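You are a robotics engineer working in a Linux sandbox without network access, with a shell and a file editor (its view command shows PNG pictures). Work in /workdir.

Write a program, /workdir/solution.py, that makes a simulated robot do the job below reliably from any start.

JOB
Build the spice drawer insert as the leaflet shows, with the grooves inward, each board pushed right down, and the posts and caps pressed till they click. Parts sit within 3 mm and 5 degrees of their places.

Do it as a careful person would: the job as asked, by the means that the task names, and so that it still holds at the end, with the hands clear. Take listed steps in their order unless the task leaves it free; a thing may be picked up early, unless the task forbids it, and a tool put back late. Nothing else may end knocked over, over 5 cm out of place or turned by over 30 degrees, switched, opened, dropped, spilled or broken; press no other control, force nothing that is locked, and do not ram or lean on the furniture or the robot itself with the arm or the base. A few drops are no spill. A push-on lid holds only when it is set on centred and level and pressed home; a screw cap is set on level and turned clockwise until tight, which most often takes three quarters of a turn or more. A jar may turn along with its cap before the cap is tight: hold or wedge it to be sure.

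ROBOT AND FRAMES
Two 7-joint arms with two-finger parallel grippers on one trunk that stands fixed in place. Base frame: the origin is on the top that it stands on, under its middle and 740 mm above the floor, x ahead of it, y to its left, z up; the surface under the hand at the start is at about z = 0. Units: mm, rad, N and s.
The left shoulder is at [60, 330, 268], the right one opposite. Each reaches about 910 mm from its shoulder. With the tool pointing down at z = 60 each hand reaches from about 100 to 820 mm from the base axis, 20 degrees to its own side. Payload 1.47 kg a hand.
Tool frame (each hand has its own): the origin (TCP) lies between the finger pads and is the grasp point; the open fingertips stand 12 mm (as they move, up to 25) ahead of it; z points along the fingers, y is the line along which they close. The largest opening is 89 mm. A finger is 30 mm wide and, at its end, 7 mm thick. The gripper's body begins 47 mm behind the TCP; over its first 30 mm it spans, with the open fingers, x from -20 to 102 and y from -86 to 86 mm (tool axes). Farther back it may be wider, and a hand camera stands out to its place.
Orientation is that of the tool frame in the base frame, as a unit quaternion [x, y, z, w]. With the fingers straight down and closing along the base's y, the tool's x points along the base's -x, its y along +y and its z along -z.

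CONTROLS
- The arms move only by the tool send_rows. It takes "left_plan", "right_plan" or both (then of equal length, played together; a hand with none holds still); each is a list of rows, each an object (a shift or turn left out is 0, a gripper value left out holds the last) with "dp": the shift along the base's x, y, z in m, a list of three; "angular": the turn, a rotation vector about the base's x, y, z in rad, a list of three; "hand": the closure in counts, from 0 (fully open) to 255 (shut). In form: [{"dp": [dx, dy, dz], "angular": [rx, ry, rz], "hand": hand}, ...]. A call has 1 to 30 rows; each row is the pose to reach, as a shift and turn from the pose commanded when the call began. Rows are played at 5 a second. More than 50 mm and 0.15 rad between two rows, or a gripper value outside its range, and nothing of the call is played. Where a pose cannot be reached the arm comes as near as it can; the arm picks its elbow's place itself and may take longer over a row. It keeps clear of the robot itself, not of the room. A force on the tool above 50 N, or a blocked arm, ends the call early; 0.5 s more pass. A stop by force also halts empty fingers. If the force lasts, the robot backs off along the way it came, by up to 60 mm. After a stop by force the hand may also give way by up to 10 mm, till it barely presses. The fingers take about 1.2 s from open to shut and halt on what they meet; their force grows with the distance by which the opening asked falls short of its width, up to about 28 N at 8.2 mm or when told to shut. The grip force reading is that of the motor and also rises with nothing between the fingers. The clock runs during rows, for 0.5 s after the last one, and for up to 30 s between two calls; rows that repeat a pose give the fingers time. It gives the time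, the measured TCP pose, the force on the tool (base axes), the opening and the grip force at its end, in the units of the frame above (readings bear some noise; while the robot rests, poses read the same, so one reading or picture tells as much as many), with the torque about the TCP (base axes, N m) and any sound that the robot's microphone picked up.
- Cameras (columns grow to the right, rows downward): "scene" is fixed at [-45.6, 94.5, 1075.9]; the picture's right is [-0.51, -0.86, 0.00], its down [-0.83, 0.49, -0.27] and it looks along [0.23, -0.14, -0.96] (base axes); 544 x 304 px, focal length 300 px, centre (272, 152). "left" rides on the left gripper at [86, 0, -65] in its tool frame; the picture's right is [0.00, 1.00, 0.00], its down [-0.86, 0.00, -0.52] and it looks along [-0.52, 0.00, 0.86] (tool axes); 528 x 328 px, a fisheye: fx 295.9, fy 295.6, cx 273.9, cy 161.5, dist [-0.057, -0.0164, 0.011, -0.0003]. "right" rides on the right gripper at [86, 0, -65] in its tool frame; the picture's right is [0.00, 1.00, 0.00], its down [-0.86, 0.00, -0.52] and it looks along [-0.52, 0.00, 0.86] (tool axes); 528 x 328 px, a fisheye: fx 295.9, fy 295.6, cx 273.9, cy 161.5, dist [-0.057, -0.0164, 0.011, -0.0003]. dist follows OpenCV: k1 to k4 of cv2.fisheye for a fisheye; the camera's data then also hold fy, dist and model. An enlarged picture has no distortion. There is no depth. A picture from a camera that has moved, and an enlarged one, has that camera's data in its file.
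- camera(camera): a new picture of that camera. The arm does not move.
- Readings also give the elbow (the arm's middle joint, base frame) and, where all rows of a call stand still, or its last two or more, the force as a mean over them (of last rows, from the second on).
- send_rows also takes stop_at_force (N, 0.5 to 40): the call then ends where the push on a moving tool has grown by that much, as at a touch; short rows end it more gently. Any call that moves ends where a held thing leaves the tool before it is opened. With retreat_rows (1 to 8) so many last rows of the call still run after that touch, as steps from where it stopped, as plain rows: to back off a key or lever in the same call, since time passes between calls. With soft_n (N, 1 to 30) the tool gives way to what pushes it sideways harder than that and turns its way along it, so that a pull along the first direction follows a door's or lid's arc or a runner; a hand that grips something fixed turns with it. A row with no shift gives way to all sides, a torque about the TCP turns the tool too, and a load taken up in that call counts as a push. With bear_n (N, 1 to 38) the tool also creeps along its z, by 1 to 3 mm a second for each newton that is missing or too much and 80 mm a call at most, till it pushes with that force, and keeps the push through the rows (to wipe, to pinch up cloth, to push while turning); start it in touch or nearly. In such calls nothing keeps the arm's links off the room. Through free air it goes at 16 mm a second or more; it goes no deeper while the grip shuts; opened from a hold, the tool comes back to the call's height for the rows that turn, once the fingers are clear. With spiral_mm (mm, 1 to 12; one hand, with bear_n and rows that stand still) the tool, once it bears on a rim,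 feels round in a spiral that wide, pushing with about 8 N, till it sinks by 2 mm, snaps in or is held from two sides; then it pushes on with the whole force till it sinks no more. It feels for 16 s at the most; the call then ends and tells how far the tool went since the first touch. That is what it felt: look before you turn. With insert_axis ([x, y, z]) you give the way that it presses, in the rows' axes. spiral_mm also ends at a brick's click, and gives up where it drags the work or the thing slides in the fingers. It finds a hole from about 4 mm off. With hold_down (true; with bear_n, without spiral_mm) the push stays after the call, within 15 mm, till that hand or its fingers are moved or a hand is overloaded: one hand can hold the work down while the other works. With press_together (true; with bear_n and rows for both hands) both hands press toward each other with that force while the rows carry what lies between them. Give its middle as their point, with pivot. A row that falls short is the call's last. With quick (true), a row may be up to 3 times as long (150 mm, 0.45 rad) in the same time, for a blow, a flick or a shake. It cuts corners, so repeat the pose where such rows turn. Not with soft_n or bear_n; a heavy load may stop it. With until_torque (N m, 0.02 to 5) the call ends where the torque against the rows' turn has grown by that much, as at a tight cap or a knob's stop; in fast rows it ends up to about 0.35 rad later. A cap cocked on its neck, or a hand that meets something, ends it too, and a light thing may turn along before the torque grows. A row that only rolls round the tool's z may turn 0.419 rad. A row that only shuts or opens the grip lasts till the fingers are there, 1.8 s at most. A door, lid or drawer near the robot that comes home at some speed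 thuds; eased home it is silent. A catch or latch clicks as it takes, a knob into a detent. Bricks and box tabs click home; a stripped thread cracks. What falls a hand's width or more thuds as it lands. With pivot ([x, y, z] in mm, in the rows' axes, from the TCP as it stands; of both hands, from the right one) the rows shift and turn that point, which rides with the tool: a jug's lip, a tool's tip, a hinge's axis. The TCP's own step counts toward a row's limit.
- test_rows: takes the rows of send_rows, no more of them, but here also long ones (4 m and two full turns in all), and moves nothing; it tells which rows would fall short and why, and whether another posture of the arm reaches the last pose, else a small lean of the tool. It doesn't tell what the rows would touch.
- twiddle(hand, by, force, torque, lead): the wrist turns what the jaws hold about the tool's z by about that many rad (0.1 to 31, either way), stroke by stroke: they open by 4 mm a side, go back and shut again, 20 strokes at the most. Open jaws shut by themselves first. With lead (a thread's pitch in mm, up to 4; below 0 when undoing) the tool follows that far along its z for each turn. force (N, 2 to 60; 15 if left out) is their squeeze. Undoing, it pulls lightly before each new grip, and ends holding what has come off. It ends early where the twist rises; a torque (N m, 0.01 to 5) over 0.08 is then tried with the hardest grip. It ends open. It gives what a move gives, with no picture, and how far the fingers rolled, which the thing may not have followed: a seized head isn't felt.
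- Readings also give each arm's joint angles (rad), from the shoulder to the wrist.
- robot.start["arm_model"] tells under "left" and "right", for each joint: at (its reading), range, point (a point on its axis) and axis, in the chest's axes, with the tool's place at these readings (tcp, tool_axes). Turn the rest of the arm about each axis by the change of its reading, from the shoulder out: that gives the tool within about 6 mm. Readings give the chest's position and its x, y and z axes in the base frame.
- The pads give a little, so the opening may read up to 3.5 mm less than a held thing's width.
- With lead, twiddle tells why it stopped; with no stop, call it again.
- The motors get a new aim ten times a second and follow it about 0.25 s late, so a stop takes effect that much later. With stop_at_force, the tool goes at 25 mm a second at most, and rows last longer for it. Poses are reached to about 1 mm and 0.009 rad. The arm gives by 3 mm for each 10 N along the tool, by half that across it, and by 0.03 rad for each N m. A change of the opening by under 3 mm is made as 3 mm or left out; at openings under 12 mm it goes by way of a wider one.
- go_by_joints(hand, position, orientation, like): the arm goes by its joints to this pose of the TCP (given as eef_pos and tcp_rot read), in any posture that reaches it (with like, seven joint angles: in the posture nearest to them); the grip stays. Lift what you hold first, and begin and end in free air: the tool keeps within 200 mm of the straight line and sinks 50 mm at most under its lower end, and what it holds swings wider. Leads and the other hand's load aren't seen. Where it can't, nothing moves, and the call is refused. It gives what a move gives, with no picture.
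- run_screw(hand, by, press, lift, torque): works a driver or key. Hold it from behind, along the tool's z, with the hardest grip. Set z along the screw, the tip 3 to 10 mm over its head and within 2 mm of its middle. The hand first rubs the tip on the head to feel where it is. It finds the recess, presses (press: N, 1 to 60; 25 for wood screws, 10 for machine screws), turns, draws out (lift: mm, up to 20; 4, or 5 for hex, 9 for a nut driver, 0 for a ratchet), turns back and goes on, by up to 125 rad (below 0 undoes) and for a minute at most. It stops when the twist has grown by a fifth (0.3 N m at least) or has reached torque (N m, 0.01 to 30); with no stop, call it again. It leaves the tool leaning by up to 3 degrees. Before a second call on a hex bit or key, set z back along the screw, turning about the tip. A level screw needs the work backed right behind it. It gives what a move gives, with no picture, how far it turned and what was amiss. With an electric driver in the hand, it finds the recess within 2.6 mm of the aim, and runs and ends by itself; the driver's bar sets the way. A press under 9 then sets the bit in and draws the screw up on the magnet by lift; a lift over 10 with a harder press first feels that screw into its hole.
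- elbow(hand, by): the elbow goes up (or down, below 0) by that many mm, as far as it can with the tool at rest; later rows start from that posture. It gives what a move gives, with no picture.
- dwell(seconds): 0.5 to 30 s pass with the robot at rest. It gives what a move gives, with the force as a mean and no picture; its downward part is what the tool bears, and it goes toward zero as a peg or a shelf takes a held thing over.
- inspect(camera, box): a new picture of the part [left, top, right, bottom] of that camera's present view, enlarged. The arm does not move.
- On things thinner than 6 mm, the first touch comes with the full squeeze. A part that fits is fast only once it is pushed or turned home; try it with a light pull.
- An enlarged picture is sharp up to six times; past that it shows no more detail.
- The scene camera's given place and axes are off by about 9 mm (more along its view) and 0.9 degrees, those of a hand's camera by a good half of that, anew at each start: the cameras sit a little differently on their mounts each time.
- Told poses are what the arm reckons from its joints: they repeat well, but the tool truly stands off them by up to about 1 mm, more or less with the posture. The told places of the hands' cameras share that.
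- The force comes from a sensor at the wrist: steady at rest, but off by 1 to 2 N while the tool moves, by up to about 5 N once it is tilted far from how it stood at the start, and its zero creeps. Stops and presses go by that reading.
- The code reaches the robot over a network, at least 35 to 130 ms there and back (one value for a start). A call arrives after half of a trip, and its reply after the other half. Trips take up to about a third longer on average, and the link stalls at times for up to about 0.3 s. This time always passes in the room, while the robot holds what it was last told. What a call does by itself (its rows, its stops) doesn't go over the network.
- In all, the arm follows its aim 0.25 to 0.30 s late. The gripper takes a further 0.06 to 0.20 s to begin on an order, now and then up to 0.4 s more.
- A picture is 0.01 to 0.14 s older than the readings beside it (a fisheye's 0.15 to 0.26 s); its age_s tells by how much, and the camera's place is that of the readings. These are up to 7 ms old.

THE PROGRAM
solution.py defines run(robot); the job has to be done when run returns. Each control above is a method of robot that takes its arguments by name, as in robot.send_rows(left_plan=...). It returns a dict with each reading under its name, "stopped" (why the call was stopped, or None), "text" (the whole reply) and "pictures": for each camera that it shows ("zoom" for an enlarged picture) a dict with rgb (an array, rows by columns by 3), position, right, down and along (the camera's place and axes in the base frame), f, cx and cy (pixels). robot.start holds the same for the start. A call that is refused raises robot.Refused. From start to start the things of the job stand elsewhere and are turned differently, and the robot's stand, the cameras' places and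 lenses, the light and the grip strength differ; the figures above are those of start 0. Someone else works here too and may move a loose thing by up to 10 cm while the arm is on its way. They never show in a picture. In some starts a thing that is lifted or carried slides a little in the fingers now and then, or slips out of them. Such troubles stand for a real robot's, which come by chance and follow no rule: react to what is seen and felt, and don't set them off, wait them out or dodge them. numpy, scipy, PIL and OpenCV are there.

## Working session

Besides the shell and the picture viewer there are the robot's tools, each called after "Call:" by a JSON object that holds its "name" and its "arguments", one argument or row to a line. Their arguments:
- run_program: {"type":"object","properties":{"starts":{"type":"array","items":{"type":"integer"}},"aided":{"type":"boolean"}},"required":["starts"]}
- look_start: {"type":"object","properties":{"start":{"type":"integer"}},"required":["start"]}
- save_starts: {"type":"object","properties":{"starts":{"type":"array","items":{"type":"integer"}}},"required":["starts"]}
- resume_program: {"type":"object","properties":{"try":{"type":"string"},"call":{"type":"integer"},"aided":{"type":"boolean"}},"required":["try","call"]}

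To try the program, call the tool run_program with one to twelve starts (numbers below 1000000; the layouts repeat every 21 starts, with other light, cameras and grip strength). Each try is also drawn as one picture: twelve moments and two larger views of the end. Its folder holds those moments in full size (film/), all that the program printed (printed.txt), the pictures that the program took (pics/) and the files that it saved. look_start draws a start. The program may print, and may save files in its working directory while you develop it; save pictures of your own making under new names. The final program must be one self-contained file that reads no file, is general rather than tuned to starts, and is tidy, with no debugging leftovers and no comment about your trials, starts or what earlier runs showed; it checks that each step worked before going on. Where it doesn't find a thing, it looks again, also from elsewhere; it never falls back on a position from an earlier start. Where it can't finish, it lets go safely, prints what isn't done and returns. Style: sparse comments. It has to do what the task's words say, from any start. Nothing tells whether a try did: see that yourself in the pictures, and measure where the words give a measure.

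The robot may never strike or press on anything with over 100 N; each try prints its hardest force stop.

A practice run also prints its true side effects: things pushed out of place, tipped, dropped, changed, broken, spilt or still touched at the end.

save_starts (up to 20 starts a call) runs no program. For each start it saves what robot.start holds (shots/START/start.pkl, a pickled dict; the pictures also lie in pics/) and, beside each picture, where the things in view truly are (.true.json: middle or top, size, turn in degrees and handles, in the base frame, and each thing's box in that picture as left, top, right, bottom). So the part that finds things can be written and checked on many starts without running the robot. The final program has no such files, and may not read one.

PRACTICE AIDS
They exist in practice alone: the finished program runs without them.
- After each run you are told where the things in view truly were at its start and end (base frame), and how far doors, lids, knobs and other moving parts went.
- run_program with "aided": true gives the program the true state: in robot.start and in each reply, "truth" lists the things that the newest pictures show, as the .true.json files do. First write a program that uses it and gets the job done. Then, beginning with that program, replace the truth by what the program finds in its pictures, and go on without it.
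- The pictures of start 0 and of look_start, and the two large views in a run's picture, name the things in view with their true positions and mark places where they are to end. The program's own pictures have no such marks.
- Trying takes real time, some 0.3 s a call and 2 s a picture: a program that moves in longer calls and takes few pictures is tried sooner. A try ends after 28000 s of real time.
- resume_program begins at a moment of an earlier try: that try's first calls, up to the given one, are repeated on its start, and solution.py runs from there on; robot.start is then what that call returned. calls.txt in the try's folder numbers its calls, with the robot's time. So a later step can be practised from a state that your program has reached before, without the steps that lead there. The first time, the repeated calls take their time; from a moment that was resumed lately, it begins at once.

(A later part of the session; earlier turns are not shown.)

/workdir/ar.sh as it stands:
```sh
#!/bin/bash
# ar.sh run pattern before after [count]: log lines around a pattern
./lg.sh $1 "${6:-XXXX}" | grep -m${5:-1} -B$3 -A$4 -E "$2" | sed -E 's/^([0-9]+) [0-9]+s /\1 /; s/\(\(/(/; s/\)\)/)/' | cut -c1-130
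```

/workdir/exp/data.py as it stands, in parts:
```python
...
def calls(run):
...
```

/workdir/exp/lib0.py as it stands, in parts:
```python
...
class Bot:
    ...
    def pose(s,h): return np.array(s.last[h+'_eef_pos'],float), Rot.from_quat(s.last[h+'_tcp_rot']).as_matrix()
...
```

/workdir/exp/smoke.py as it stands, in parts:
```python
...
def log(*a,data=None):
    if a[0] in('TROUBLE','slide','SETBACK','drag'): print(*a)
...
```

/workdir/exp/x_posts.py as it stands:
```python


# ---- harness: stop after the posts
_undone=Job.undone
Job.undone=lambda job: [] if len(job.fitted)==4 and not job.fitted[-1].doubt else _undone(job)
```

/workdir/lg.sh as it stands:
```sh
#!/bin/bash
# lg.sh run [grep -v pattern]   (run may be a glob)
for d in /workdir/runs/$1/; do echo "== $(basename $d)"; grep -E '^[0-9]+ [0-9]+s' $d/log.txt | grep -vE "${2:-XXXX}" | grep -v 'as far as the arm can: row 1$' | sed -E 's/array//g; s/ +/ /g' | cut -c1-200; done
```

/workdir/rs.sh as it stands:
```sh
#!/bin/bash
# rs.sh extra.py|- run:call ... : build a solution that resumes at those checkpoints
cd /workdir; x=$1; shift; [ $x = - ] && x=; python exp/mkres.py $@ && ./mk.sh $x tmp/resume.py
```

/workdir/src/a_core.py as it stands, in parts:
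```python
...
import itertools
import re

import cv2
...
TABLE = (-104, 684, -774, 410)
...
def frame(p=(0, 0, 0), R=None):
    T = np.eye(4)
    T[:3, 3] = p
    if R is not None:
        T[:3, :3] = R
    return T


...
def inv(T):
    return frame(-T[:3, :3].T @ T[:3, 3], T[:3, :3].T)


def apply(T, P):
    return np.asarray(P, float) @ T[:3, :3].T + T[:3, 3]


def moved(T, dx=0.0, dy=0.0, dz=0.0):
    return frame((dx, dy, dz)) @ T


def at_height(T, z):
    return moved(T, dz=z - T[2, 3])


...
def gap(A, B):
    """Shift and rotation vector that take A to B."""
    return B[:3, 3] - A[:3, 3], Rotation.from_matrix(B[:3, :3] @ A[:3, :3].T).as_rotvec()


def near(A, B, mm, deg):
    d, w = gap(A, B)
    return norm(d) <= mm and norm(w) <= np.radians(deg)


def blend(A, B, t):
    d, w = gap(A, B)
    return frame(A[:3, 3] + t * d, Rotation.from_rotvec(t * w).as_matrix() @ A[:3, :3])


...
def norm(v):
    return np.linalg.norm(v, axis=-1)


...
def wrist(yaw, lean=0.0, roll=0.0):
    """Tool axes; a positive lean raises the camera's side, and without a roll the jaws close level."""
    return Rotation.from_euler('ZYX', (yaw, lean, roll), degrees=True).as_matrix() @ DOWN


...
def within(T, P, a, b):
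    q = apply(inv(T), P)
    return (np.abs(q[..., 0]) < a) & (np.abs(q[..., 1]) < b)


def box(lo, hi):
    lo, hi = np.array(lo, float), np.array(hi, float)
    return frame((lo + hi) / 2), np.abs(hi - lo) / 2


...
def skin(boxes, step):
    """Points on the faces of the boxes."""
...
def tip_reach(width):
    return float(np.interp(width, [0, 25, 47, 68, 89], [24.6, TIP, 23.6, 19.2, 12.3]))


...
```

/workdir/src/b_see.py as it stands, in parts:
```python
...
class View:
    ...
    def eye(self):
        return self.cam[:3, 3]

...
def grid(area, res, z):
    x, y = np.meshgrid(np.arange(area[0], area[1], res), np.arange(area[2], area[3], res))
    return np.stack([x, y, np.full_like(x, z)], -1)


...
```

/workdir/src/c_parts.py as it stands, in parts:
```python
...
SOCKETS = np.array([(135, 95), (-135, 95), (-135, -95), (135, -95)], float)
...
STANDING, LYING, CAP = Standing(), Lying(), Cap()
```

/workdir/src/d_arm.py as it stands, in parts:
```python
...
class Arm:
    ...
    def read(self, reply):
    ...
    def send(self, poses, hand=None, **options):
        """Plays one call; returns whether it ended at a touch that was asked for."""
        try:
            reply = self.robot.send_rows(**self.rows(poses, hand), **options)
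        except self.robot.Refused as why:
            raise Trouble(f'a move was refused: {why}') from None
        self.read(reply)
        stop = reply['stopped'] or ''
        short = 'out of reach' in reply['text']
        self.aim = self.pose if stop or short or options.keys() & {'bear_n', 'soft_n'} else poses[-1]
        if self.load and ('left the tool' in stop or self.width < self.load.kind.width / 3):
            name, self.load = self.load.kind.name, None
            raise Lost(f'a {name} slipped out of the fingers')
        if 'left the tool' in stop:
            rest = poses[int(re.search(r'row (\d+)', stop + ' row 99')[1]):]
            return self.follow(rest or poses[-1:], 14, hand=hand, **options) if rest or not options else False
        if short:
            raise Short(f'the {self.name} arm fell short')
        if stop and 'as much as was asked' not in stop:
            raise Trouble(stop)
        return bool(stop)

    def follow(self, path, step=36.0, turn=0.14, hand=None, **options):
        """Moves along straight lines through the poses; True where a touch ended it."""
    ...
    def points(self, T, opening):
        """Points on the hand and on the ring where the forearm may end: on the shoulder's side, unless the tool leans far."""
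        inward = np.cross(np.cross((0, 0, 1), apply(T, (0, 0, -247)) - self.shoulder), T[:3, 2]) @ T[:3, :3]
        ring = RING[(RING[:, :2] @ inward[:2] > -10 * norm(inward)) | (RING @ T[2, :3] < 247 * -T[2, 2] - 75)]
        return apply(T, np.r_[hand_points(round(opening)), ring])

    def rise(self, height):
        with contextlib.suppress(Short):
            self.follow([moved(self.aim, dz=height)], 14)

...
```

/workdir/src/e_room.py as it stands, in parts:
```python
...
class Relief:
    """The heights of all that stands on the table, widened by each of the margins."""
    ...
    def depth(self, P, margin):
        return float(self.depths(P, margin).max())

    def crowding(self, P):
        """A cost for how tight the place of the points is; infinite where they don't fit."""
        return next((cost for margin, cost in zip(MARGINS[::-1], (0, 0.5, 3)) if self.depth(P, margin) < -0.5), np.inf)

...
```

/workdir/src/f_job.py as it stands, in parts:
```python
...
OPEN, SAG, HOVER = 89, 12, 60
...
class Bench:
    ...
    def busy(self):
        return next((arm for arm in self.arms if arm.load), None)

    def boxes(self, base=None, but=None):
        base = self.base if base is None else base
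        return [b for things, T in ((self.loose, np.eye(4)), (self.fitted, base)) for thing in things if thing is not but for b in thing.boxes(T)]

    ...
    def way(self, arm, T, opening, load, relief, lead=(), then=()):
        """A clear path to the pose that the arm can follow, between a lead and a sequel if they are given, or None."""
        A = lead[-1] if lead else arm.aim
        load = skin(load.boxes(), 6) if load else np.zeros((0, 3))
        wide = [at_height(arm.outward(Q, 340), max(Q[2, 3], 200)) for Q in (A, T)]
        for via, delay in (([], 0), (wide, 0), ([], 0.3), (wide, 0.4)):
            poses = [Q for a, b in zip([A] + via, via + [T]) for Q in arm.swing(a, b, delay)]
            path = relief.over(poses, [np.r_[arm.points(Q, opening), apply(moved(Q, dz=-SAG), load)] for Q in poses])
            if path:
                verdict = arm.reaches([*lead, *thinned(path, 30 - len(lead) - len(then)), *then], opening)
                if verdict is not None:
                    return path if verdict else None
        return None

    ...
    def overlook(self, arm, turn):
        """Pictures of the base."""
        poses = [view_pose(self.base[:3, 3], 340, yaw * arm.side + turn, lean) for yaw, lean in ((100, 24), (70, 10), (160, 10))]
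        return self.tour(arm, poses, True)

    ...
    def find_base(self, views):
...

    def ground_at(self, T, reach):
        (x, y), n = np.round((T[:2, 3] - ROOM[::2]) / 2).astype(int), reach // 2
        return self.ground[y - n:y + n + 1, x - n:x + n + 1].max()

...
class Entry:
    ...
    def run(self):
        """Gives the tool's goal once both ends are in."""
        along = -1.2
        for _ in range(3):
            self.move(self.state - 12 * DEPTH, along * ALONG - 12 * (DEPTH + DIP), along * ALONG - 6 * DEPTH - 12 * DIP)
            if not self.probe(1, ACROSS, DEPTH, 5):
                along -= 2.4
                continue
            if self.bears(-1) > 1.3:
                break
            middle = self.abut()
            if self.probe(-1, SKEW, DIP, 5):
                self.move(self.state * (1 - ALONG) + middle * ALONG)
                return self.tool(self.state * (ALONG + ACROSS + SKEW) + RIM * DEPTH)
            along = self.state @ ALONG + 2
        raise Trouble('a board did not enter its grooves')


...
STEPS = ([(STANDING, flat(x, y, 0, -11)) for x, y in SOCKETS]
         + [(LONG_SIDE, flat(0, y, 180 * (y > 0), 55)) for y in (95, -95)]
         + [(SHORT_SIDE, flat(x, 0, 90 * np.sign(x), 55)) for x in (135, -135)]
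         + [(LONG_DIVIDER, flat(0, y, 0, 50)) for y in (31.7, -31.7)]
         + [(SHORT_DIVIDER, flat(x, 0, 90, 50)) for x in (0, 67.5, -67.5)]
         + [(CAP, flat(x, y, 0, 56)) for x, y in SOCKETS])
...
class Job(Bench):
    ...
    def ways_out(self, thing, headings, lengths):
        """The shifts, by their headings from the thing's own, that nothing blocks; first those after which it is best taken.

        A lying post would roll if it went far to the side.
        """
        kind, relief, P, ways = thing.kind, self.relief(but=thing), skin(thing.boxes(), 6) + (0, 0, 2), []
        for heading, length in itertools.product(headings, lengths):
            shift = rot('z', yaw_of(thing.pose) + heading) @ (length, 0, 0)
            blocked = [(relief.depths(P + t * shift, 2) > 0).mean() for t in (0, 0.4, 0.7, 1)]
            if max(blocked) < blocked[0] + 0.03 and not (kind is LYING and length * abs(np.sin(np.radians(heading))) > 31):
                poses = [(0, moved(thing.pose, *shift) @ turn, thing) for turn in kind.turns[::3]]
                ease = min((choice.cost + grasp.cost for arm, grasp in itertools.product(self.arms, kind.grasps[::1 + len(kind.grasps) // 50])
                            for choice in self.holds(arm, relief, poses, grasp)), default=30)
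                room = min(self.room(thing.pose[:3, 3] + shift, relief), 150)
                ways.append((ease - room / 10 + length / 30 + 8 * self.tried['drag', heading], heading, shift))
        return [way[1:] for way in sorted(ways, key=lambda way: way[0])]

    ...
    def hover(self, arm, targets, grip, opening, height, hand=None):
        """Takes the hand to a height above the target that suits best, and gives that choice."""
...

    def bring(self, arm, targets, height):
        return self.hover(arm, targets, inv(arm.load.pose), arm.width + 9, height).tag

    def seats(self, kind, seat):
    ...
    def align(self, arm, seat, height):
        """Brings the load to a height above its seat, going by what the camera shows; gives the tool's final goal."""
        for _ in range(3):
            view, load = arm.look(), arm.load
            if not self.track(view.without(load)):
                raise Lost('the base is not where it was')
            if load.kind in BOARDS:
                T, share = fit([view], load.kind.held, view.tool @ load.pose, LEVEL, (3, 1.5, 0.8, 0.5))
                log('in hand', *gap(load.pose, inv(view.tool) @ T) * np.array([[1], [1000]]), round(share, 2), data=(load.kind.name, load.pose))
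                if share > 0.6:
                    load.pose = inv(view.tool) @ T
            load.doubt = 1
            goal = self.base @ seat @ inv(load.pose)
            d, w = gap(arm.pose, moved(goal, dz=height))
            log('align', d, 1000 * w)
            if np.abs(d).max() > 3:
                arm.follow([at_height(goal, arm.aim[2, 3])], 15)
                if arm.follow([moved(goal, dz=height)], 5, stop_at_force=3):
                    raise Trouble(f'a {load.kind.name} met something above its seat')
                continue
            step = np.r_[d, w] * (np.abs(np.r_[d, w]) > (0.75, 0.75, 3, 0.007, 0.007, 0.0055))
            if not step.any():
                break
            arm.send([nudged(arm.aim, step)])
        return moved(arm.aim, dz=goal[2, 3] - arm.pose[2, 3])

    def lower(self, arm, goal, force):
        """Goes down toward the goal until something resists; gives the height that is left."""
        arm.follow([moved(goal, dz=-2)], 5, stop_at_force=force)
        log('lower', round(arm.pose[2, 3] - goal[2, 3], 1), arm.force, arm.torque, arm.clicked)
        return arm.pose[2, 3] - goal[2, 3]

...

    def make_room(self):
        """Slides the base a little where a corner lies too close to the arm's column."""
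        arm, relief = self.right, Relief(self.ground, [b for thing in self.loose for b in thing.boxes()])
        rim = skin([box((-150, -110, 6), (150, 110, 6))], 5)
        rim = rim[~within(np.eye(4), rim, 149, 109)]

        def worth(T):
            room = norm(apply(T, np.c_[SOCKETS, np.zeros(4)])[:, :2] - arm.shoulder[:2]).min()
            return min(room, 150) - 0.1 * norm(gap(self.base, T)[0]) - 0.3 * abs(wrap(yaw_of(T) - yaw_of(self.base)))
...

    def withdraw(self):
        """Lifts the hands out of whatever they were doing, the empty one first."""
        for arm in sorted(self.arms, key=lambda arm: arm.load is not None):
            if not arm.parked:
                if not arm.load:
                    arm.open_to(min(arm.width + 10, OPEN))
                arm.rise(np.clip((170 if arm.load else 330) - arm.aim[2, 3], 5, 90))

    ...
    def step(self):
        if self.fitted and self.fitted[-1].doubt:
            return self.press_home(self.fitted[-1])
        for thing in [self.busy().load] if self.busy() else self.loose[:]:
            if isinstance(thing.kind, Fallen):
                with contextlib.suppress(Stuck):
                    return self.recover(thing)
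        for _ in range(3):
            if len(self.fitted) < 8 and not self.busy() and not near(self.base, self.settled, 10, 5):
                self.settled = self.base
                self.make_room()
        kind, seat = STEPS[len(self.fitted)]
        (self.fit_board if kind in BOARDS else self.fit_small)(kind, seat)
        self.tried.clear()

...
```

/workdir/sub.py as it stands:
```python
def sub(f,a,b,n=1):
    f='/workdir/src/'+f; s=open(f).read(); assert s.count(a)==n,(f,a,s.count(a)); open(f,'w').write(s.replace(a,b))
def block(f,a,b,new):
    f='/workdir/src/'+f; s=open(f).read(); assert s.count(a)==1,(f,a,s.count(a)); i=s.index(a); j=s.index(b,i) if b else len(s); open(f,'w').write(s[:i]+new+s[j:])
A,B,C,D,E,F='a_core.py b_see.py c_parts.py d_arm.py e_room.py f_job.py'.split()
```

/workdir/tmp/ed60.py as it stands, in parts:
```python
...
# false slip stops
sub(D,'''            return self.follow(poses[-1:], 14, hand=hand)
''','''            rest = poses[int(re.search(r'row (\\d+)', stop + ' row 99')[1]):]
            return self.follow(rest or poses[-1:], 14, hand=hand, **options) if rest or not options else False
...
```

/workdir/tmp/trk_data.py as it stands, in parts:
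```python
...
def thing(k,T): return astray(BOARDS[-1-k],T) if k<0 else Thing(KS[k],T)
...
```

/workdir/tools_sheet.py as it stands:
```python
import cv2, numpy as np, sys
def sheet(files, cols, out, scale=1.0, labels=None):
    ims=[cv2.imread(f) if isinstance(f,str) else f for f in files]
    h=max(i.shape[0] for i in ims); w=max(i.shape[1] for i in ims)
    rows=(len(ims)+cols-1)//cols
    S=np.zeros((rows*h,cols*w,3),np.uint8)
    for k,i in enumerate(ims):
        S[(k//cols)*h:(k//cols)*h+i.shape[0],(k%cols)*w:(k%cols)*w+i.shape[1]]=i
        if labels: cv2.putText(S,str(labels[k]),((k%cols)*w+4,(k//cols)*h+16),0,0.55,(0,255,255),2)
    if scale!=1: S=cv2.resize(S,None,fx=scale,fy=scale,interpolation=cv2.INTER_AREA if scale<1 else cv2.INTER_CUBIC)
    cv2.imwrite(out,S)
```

```bash
cd /workdir && cat > tmp/ed62.py <<'E'
from sub import *
block(F,"    def make_room(self):","    def withdraw(self):",'''    def roomiest(self, arm):
        """The pose close by to which the base can slide to have its corners farthest from the arm's column, or None."""
        relief = Relief(self.ground, [b for thing in self.loose for b in thing.boxes()])
        rim = skin([box((-150, -110, 6), (150, 110, 6))], 5)
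        rim = rim[~within(np.eye(4), rim, 149, 109)]

        def worth(T):
            room = norm(apply(T, np.c_[SOCKETS, np.zeros(4)])[:, :2] - arm.shoulder[:2]).min()
            return min(room, 150) - 0.1 * norm(gap(self.base, T)[0])

        def clear(T):
            return (relief.depth(apply(T, rim), 6) < 0 and relief.depth(apply(T, rim * (1, 1, 2)), 12) < 0
                    and all(relief.depth(apply(blend(self.base, T, t), rim), 2) < 0 for t in (0.5, 0.75)))

        poses = [moved(self.base, *shift) for shift in grid((-44, 45, -44, 45), 4.0, 0.0).reshape(-1, 3) if norm(shift) < 45]
        better = [T for T in poses if worth(T) > worth(self.base) + 10]
        log('room', round(worth(self.base)))
        return next(filter(clear, sorted(better, key=worth, reverse=True)), None)

    def make_room(self, arm):
        """Slides the base a little under the fingertips where a corner lies too close to the arm's column."""
        goal, relief = self.roomiest(arm), self.relief()
        for _ in range(0 if goal is None else 3):
            shift, hands = gap(self.base, goal)[0], []
            if norm(shift) < 7:
                break
            for x, yaw in itertools.product((0, 35, -35), range(-180, 180, 30)):
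                T = frame(apply(self.base, (x, 0, tip_reach(OPEN) + 3)), wrist(yaw))
                hands.append((abs(x) / 10 + relief.crowding(arm.points(T, OPEN) + shift), T, None))
            self.lower(arm, moved(self.hover(arm, hands, np.eye(4), OPEN, 12, OPEN).tool, dz=-6), 3)
            arm.send([arm.aim] * 3, bear_n=20)
            arm.follow([moved(arm.aim, *shift)], 4, bear_n=20)
            self.base = moved(self.base, *shift)
            arm.rise(30)
            self.find_base(self.overlook(arm, 0))
            log('slid', shift, gap(goal, self.base))
        self.settled = self.base

''')
block(F,"        for _ in range(3):\n            if len(self.fitted) < 8","        kind, seat = STEPS[len(self.fitted)]",'''        if not self.busy() and not near(self.base, self.settled, 15, 5):
            self.settled = self.base
            self.make_room(self.right)
''')
sub(D,"import re","import re",0)
sub(A,"import re\n","")
block(D,"            rest = poses[int(re.search","        if short:",'''            return self.follow(poses[-1:], 14, hand=hand)
''')
sub(F,'''            if max(blocked) < blocked[0] + 0.03 and not (kind is LYING and length * abs(np.sin(np.radians(heading))) > 31):
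''','''            rolls = kind is LYING and length * abs(np.sin(np.radians(heading))) > 31
            if max(blocked) < blocked[0] + 0.03 and not rolls and self.inland(thing.pose[:3, 3], shift):
''')
sub(F,'''    def ground_at(self, T, reach):''','''    def inland(self, point, shift):
        """Whether the shift keeps the point well on the table, or takes it away from the edge."""
        ends = [np.clip(point[:2] + t * shift[:2], (-40, TABLE[2]), (TABLE[1] - 40, TABLE[3] - 40)) for t in (0, 1)]
        before, after = norm(point[:2] + np.outer((0, 1), shift[:2]) - ends)
        return after == 0 or after < before - 10

    def ground_at(self, T, reach):''')
sub(F,'''        for via, delay in (([], 0), (wide, 0), ([], 0.3), (wide, 0.4)):
''','''        ahead = [at_height(moved(Q, dx=max(0, 240 - Q[0, 3])), max(Q[2, 3], 150)) for Q in (A, T)]
        for via, delay in (([], 0), (wide, 0), ([], 0.3), (wide, 0.4), (ahead, 0))[:4 + (min(A[0, 3], T[0, 3]) < 150)]:
''')
sub(F,'''    def bring(self, arm, targets, height):
''','''    def bring(self, arm, targets, height):
        arm.load.doubt = 1
''')
sub(F,'''                    load.pose = inv(view.tool) @ T
            load.doubt = 1
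''','''                    load.pose = inv(view.tool) @ T
''')
E
python tmp/ed62.py && sed -i 's/(-40, TABLE\[2\])/(-20, TABLE[2])/' src/f_job.py && timeout 250 python -u exp/smoke.py runs/024_start9 82 70 2>&1 | tail -2;  ./rs.sh exp/x_posts.py 043_start36:84 045_start25:390 043_start28:$(ls runs/043_start28 | grep ck_ | sed 's/ck_//; s/.txt//' | sort -n | head -1)
```

```text
hand over
ok 17 764 calls 11 s
043_start36:84 resume at call 83 dwell 108.3
045_start25:390 resume at call 389 dwell 486.4
043_start28:88 resume at call 87 dwell 111.1
2232 solution.py
```

Call:
{"name": "resume_program", "arguments": {
  "try": "043_start36",
  "call": 83,
  "aided": true
}}

```text
start 36: the program ran to its end; ended at 532 s after 364 calls; force stops 0; side effects: none; picture: runs/047_start36/film.png
truly, at the start (base frame, mm): insert base middle [244.0, -191.0, 6.0], turned -94.0 degrees; long side middle [310.0, 55.0, 28.0], turned 0.0 degrees; short side middle [275.0, -380.0, 28.0], turned 0.0 degrees; long divider middle [310.0, 125.0, 25.0], turned 0.0 degrees; long side middle [310.0, 20.0, 28.0], turned 0.0 degrees; short side middle [275.0, -415.0, 28.0], turned -180.0 degrees; long divider middle [310.0, 90.0, 25.0], turned 0.0 degrees; short divider middle [275.0, -450.0, 25.0], turned 0.0 degrees; short divider middle [275.0, -485.0, 25.0], turned 0.0 degrees; short divider middle [275.0, -520.0, 25.0], turned 0.0 degrees; corner post middle [119.0, 126.0, 11.0], turned 31.0 degrees; post cap middle [139.0, -464.0, 8.0], turned 74.0 degrees; corner post middle [78.0, 230.0, 11.0], turned -48.0 degrees; post cap middle [222.0, -695.0, 8.0], turned 154.0 degrees; corner post middle [305.0, 270.0, 11.0], turned 155.0 degrees; post cap middle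 [301.0, -651.0, 8.0], turned 103.0 degrees
truly, at the end (base frame, mm): insert base middle [283.0, -180.0, 6.0], turned -97.0 degrees; long side middle [310.0, 55.0, 28.0], turned 0.0 degrees; short side middle [275.0, -380.0, 28.0], turned 0.0 degrees; long divider middle [310.0, 125.0, 25.0], turned 0.0 degrees; long side middle [310.0, 20.0, 28.0], turned 0.0 degrees; short side middle [275.0, -415.0, 28.0], turned -180.0 degrees; long divider middle [310.0, 90.0, 25.0], turned 0.0 degrees; short divider middle [275.0, -450.0, 25.0], turned 0.0 degrees; short divider middle [275.0, -485.0, 25.0], turned 0.0 degrees; short divider middle [275.0, -520.0, 25.0], turned 0.0 degrees; corner post middle [361.0, -326.0, 39.0], turned -97.0 degrees; post cap middle [139.0, -464.0, 8.0], turned 74.0 degrees; corner post middle [394.0, -58.0, 39.0], turned 173.0 degrees; post cap middle [222.0, -695.0, 8.0], turned 154.0 degrees; corner post middle [172.0, -302.0, 39.0], turned 84.0 degrees; post cap middle [301.0, -651.0, 8.0], turned 103.0 degrees
truly, parts that move: black screws bin turns from 0 (shut) to 42 (open) degrees: -0 at the start, -0 to -0 on the way, -0 at the end
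setback: a post met something above its seat
the insert is built
```

Call:
{"name": "resume_program", "arguments": {
  "try": "045_start25",
  "call": 389,
  "aided": true
}}

```text
start 25: the program ran to its end; ended at 708 s after 289 calls; force stops 0; side effects: none; picture: runs/048_start25/film.png
truly, at the start (base frame, mm): insert base middle [290.0, -166.0, 6.0], turned -95.0 degrees; long side middle [310.0, 55.0, 28.0], turned 0.0 degrees; short side middle [275.0, -380.0, 28.0], turned 0.0 degrees; long divider middle [310.0, 125.0, 25.0], turned 0.0 degrees; long side middle [310.0, 20.0, 28.0], turned 0.0 degrees; short side middle [275.0, -415.0, 28.0], turned -180.0 degrees; long divider middle [310.0, 90.0, 25.0], turned 0.0 degrees; short divider middle [275.0, -450.0, 25.0], turned 0.0 degrees; short divider middle [275.0, -485.0, 25.0], turned 0.0 degrees; short divider middle [275.0, -520.0, 25.0], turned 0.0 degrees; corner post middle [18.0, 159.0, 11.0], turned 77.0 degrees; post cap middle [77.0, -614.0, 8.0], turned 42.0 degrees; corner post middle [156.0, 278.0, 11.0], turned -117.0 degrees; post cap middle [157.0, -612.0, 8.0], turned -8.0 degrees; corner post middle [309.0, 255.0, 11.0], turned -97.0 degrees; post cap middle [298.0, -697.0, 8.0], turned 79.0 degrees
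truly, at the end (base frame, mm): insert base middle [311.0, -165.0, 6.0], turned -94.0 degrees; long side middle [310.0, 55.0, 28.0], turned 0.0 degrees; short side middle [275.0, -380.0, 28.0], turned 0.0 degrees; long divider middle [310.0, 125.0, 25.0], turned 0.0 degrees; long side middle [310.0, 20.0, 28.0], turned 0.0 degrees; short side middle [275.0, -415.0, 28.0], turned -180.0 degrees; long divider middle [310.0, 90.0, 25.0], turned 0.0 degrees; short divider middle [275.0, -450.0, 25.0], turned 0.0 degrees; short divider middle [275.0, -485.0, 25.0], turned 0.0 degrees; short divider middle [275.0, -520.0, 25.0], turned 0.0 degrees; post cap middle [77.0, -614.0, 8.0], turned 42.0 degrees; corner post middle [416.0, -37.0, 39.0], turned 176.0 degrees; post cap middle [157.0, -612.0, 8.0], turned -8.0 degrees; corner post middle [226.0, -24.0, 39.0], turned 176.0 degrees; post cap middle [298.0, -697.0, 8.0], turned 79.0 degrees; corner post middle [207.0, -293.0, 39.0], turned 86.0 degrees
setback: no post can be taken
the insert is built
```

```bash
cd /workdir && ./lg.sh 047_start36 'track|skipped|press|rub' | sed -n 1,26p | cut -c1-170; ./lg.sh 048_start25 'track|skipped|press|rub|align|lower|held' | sed -n 1,26p | cut -c1-170; python - <<'E'
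exec(open('/workdir/exp/data.py').read())
cs=calls('runs/047_start36')
for n in range(105,135):
    r=cs[n][2]
    if r.get('truth') and cs[n][0]=='send_rows':
        p=np.array(r['right_eef_pos']); t=min((t for t in r['truth'] if t['name']=='corner post'),key=lambda t:norm(t['centre']-p))
        print(n,p,r['right_ft_force'],r['right_grip_width'],t['centre'],t['yaw'],t['tilt'])
E
```

```text
== 047_start36
84 0s STEP 0 post
84 0s room 80
88 113s lower 2.6 [0. 0.1 0.4] [-0.01 0.01 0.01] False
91 118s STOP stopped in row 3 (right hand): the held thing left the tool; the commanded pose is now the measured one
105 131s base [-7.39 1.23 0. ] -3.8 [1.0, 1.0, 1.0, 1.0]
105 131s slid [44. 8. 0.] (([-7.39, 1.23, 0. ]), ([ 0. , 0. , -0.07]))
109 137s lower 2.5 [-0.7 0.1 2.8] [-0.12 -0.04 -0.02] False
124 152s base [-3.85 2.88 0. ] 1.1 [1.0, 1.0, 1.0, 1.0]
124 152s slid [ 7.39 -1.23 0. ] (([-3.85, 2.88, 0. ]), ([ 0. , 0. , -0.05]))
126 152s plan right post 0 [0. 0.5 0. ] [381. 190.] [-90. -0. -0.] [-97. -0. -0.]
131 158s examine post 1 (([-1.05, -1.58, 0.04]), 0.2)
136 165s grip post 22 21.8 [-0.16 0.2 0.16] [-0.3 -0.1 0.5]
142 170s held post [ 2 -1 2] yaw 0 tilt 0
142 170s align [ 0.95 -0.9 -40.77] [-1.11 0.79 -0.34]
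146 175s held post [ 2 -1 2] yaw 0 tilt 0
146 175s align [ 0.2 -0.62 -0.39] [-0.84 1.13 -1.21]
147 176s lower 10.3 [-0.4 0. -0.1] [-0.01 -0.06 0. ] False
149 181s lower 2.5 [-0.2 -0.1 0.9] [ 0.01 -0.05 0. ] False
153 184s heard: snap
156 188s STEP 1 post
160 194s plan left post 0 [0.5 0.5 0.1] [320. 267.] [170. -30. -0.] [83. 60. -0.]
165 198s examine post 1 (([-2.68, -0.17, 0. ]), -0.3)
172 207s grip post 22 21.8 [-0.06 -0.61 -0.05] [0.1 0.2 0.6]
178 218s lower 18.6 [ 1.2 -0.1 0.7] [ 0.09 0.04 -0.09] False
185 227s plan right post 0 [2.5 0.5 0.4] [ 290. -182.] [173. -30. -0.] [173. -30. -0.]
== 048_start25
390 0s STEP 3 post
567 567s SETBACK no post can be taken
599 600s base [ 0.26 -0.36 0. ] 0.1 [1.0, 1.0, 1.0]
599 600s loose [('capC', 4), ('long dividerB', 2), ('long sideB', 2), ('postL', 2), ('short dividerB', 3), ('short sideB', 2)]
599 600s STEP 3 post
609 618s plan left post 3 [1.5 1.1 1. ] [ 295. -170.] [ 20. -22. 0.] [146. 68. -0.]
615 626s examine post 1 (([3.1 , 0.84, 0. ]), 5.1)
622 635s grip post 22 22.1 [ 0.28 -0.01 -0.07] [0.5 0.6 0.8]
633 658s left hand out of reach, approached as far as the arm can: row 12 (row 12: joint 6, 7 at its end (1 is at the shoulder); short by 5.0 mm and 0.0 rad)
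638 659s left hand out of reach, approached as far as the arm can: row 1 (row 1: joint 6, 7 at its end (1 is at the shoulder); short by 8.0 mm and 0.0 rad)
643 666s plan right post 0 [0. 0.6 0.1] [ 306. -249.] [-124. -0. -0.] [-94. -0. -0.]
648 671s examine post 1 (([-1.37, 1.33, 0.42]), -0.5)
653 678s grip post 22 22.1 [-0.05 -0.23 0.04] [ 0.2 0.2 -0.2]
670 694s heard: snap
679 708s real 371 s, cpu 43 s
108 [ 278.8 -181.    39.7] [-0.2, -0.3, 0.0] 88.9 [119.0, 126.0, 11.0] 31.0 90
109 [ 280.1 -181.    24.2] [-0.7, 0.1, 2.8] 88.9 [119.0, 126.0, 11.0] 31.0 90
110 [ 280.  -180.9   24. ] [-5.1, -5.6, 20.8] 89.3 [119.0, 126.0, 11.0] 31.0 90
111 [ 285.6 -181.    23.4] [-9.9, -2.3, 20.0] 89.7 [119.0, 126.0, 11.0] 31.0 90
112 [ 286.9 -182.6   48.6] [-0.4, -0.2, -0.3] 88.9 [119.0, 126.0, 11.0] 31.0 90
114 [ 278.5 -227.6  258.4] [0.1, -0.5, 0.5] 88.9 [119.0, 126.0, 11.0] 31.0 90
118 [ 281.6 -168.   262.2] [-0.3, -0.3, 0.3] 88.9 [119.0, 126.0, 11.0] 31.0 90
122 [ 301.2 -177.2  261.9] [-0.2, -0.2, 0.7] 88.9 [119.0, 126.0, 11.0] 31.0 90
128 [381.1 190.9 133.4] [-0.2, 0.3, 0.8] 88.9 [380.0, 190.0, 39.0] -90.0 0
133 [380.7 190.7 133.1] [-0.4, -0.2, 0.3] 38.6 [380.0, 190.0, 39.0] -90.0 0
134 [379.3 188.8 105.6] [-0.7, 0.3, 0.3] 38.6 [380.0, 190.0, 39.0] -90.0 0
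```

```bash
cd /workdir && sed -n '1,3p;236,243p;386,391p' runs/045_start25/calls.txt; head -3 runs/048_start25/calls.txt; ./ar.sh 047_start36 'met something' 12 8
```

```text
1 1.1 s send_rows
2 1.9 s send_rows
3 3.8 s go_by_joints
236 287.2 s send_rows
237 290.5 s send_rows
238 291.5 s send_rows
239 293.6 s send_rows
240 294.0 s test_rows
241 297.8 s send_rows
242 301.2 s send_rows
243 303.5 s elbow
386 481.4 s camera
387 481.5 s test_rows
388 485.4 s send_rows
389 486.4 s dwell
390 486.6 s camera
391 499.4 s test_rows
1 1.1 s send_rows
2 1.9 s send_rows
3 3.8 s go_by_joints
153 press 63.6 [-1.6 -5. 21. ] True [-0.1 0.2]
156 STEP 1 post
160 plan left post 0 [0.5 0.5 0.1] [320. 267.] [170. -30. -0.] [83. 60. -0.]
165 examine post 1 ([-2.68, -0.17, 0. ]), -0.3)
172 grip post 22 21.8 [-0.06 -0.61 -0.05] [0.1 0.2 0.6]
178 lower 18.6 [ 1.2 -0.1 0.7] [ 0.09 0.04 -0.09] False
185 plan right post 0 [2.5 0.5 0.4] [ 290. -182.] [173. -30. -0.] [173. -30. -0.]
190 examine post 1 ([-0.66, 0.22, -0.61]), -0.1)
195 grip post 22 21.8 [-0.35 0.07 0.13] [-0.1 0. 0.8]
201 held post [ 8 -1 18] yaw 0 tilt 2
201 track [-1.04 2.25 0. ] 0.27 1.0
201 align [ -0.4 1.93 -40.57] [1.28 1.69 6.45]
203 SETBACK a post met something above its seat
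204 STEP 1 post
208 lower 36.0 [ 0.2 -0.5 1.1] [-0.01 -0.07 -0.05] False
212 plan right post 0 [5.5 0.5 0.4] [ 289. -177.] [-156. -30. 0.] [174. -30. -0.]
217 examine post 1 ([ 0.8 , -0.5 , 1.33]), -0.2)
222 grip post 22 21.8 [-0.03 0.13 0.21] [-0.3 -0.2 0.4]
228 held post [ 0 -1 3] yaw 1 tilt 1
228 track [-0.18 -0.39 0. ] -0.08 1.0
228 align [ -0.61 -0.73 -40.62] [ 0.1 -1.83 0.5 ]
```

```bash
cd /workdir && ls && cat mk.sh && wc -l src/*.py && ls runs | tail -10
```

```text
__pycache__
ar.sh
exp
f1.sh
geo.py
lg.sh
mk.sh
old
pics
rs.sh
runs
shots
solution.py
src
start0
sub.py
tmp
tools_sheet.py
#!/bin/bash
cd /workdir; cat src/[a-z]*.py $@ exp/devwrap.py > solution.py; python -m py_compile solution.py; wc -l solution.py
   220 src/a_core.py
   276 src/b_see.py
   230 src/c_parts.py
   203 src/c_stray.py
   176 src/d_arm.py
    90 src/e_room.py
   951 src/f_job.py
  2146 total
043_start34
043_start35
043_start36
043_start37
043_start38
044_start36
045_start25
046_start34
047_start36
048_start25
```

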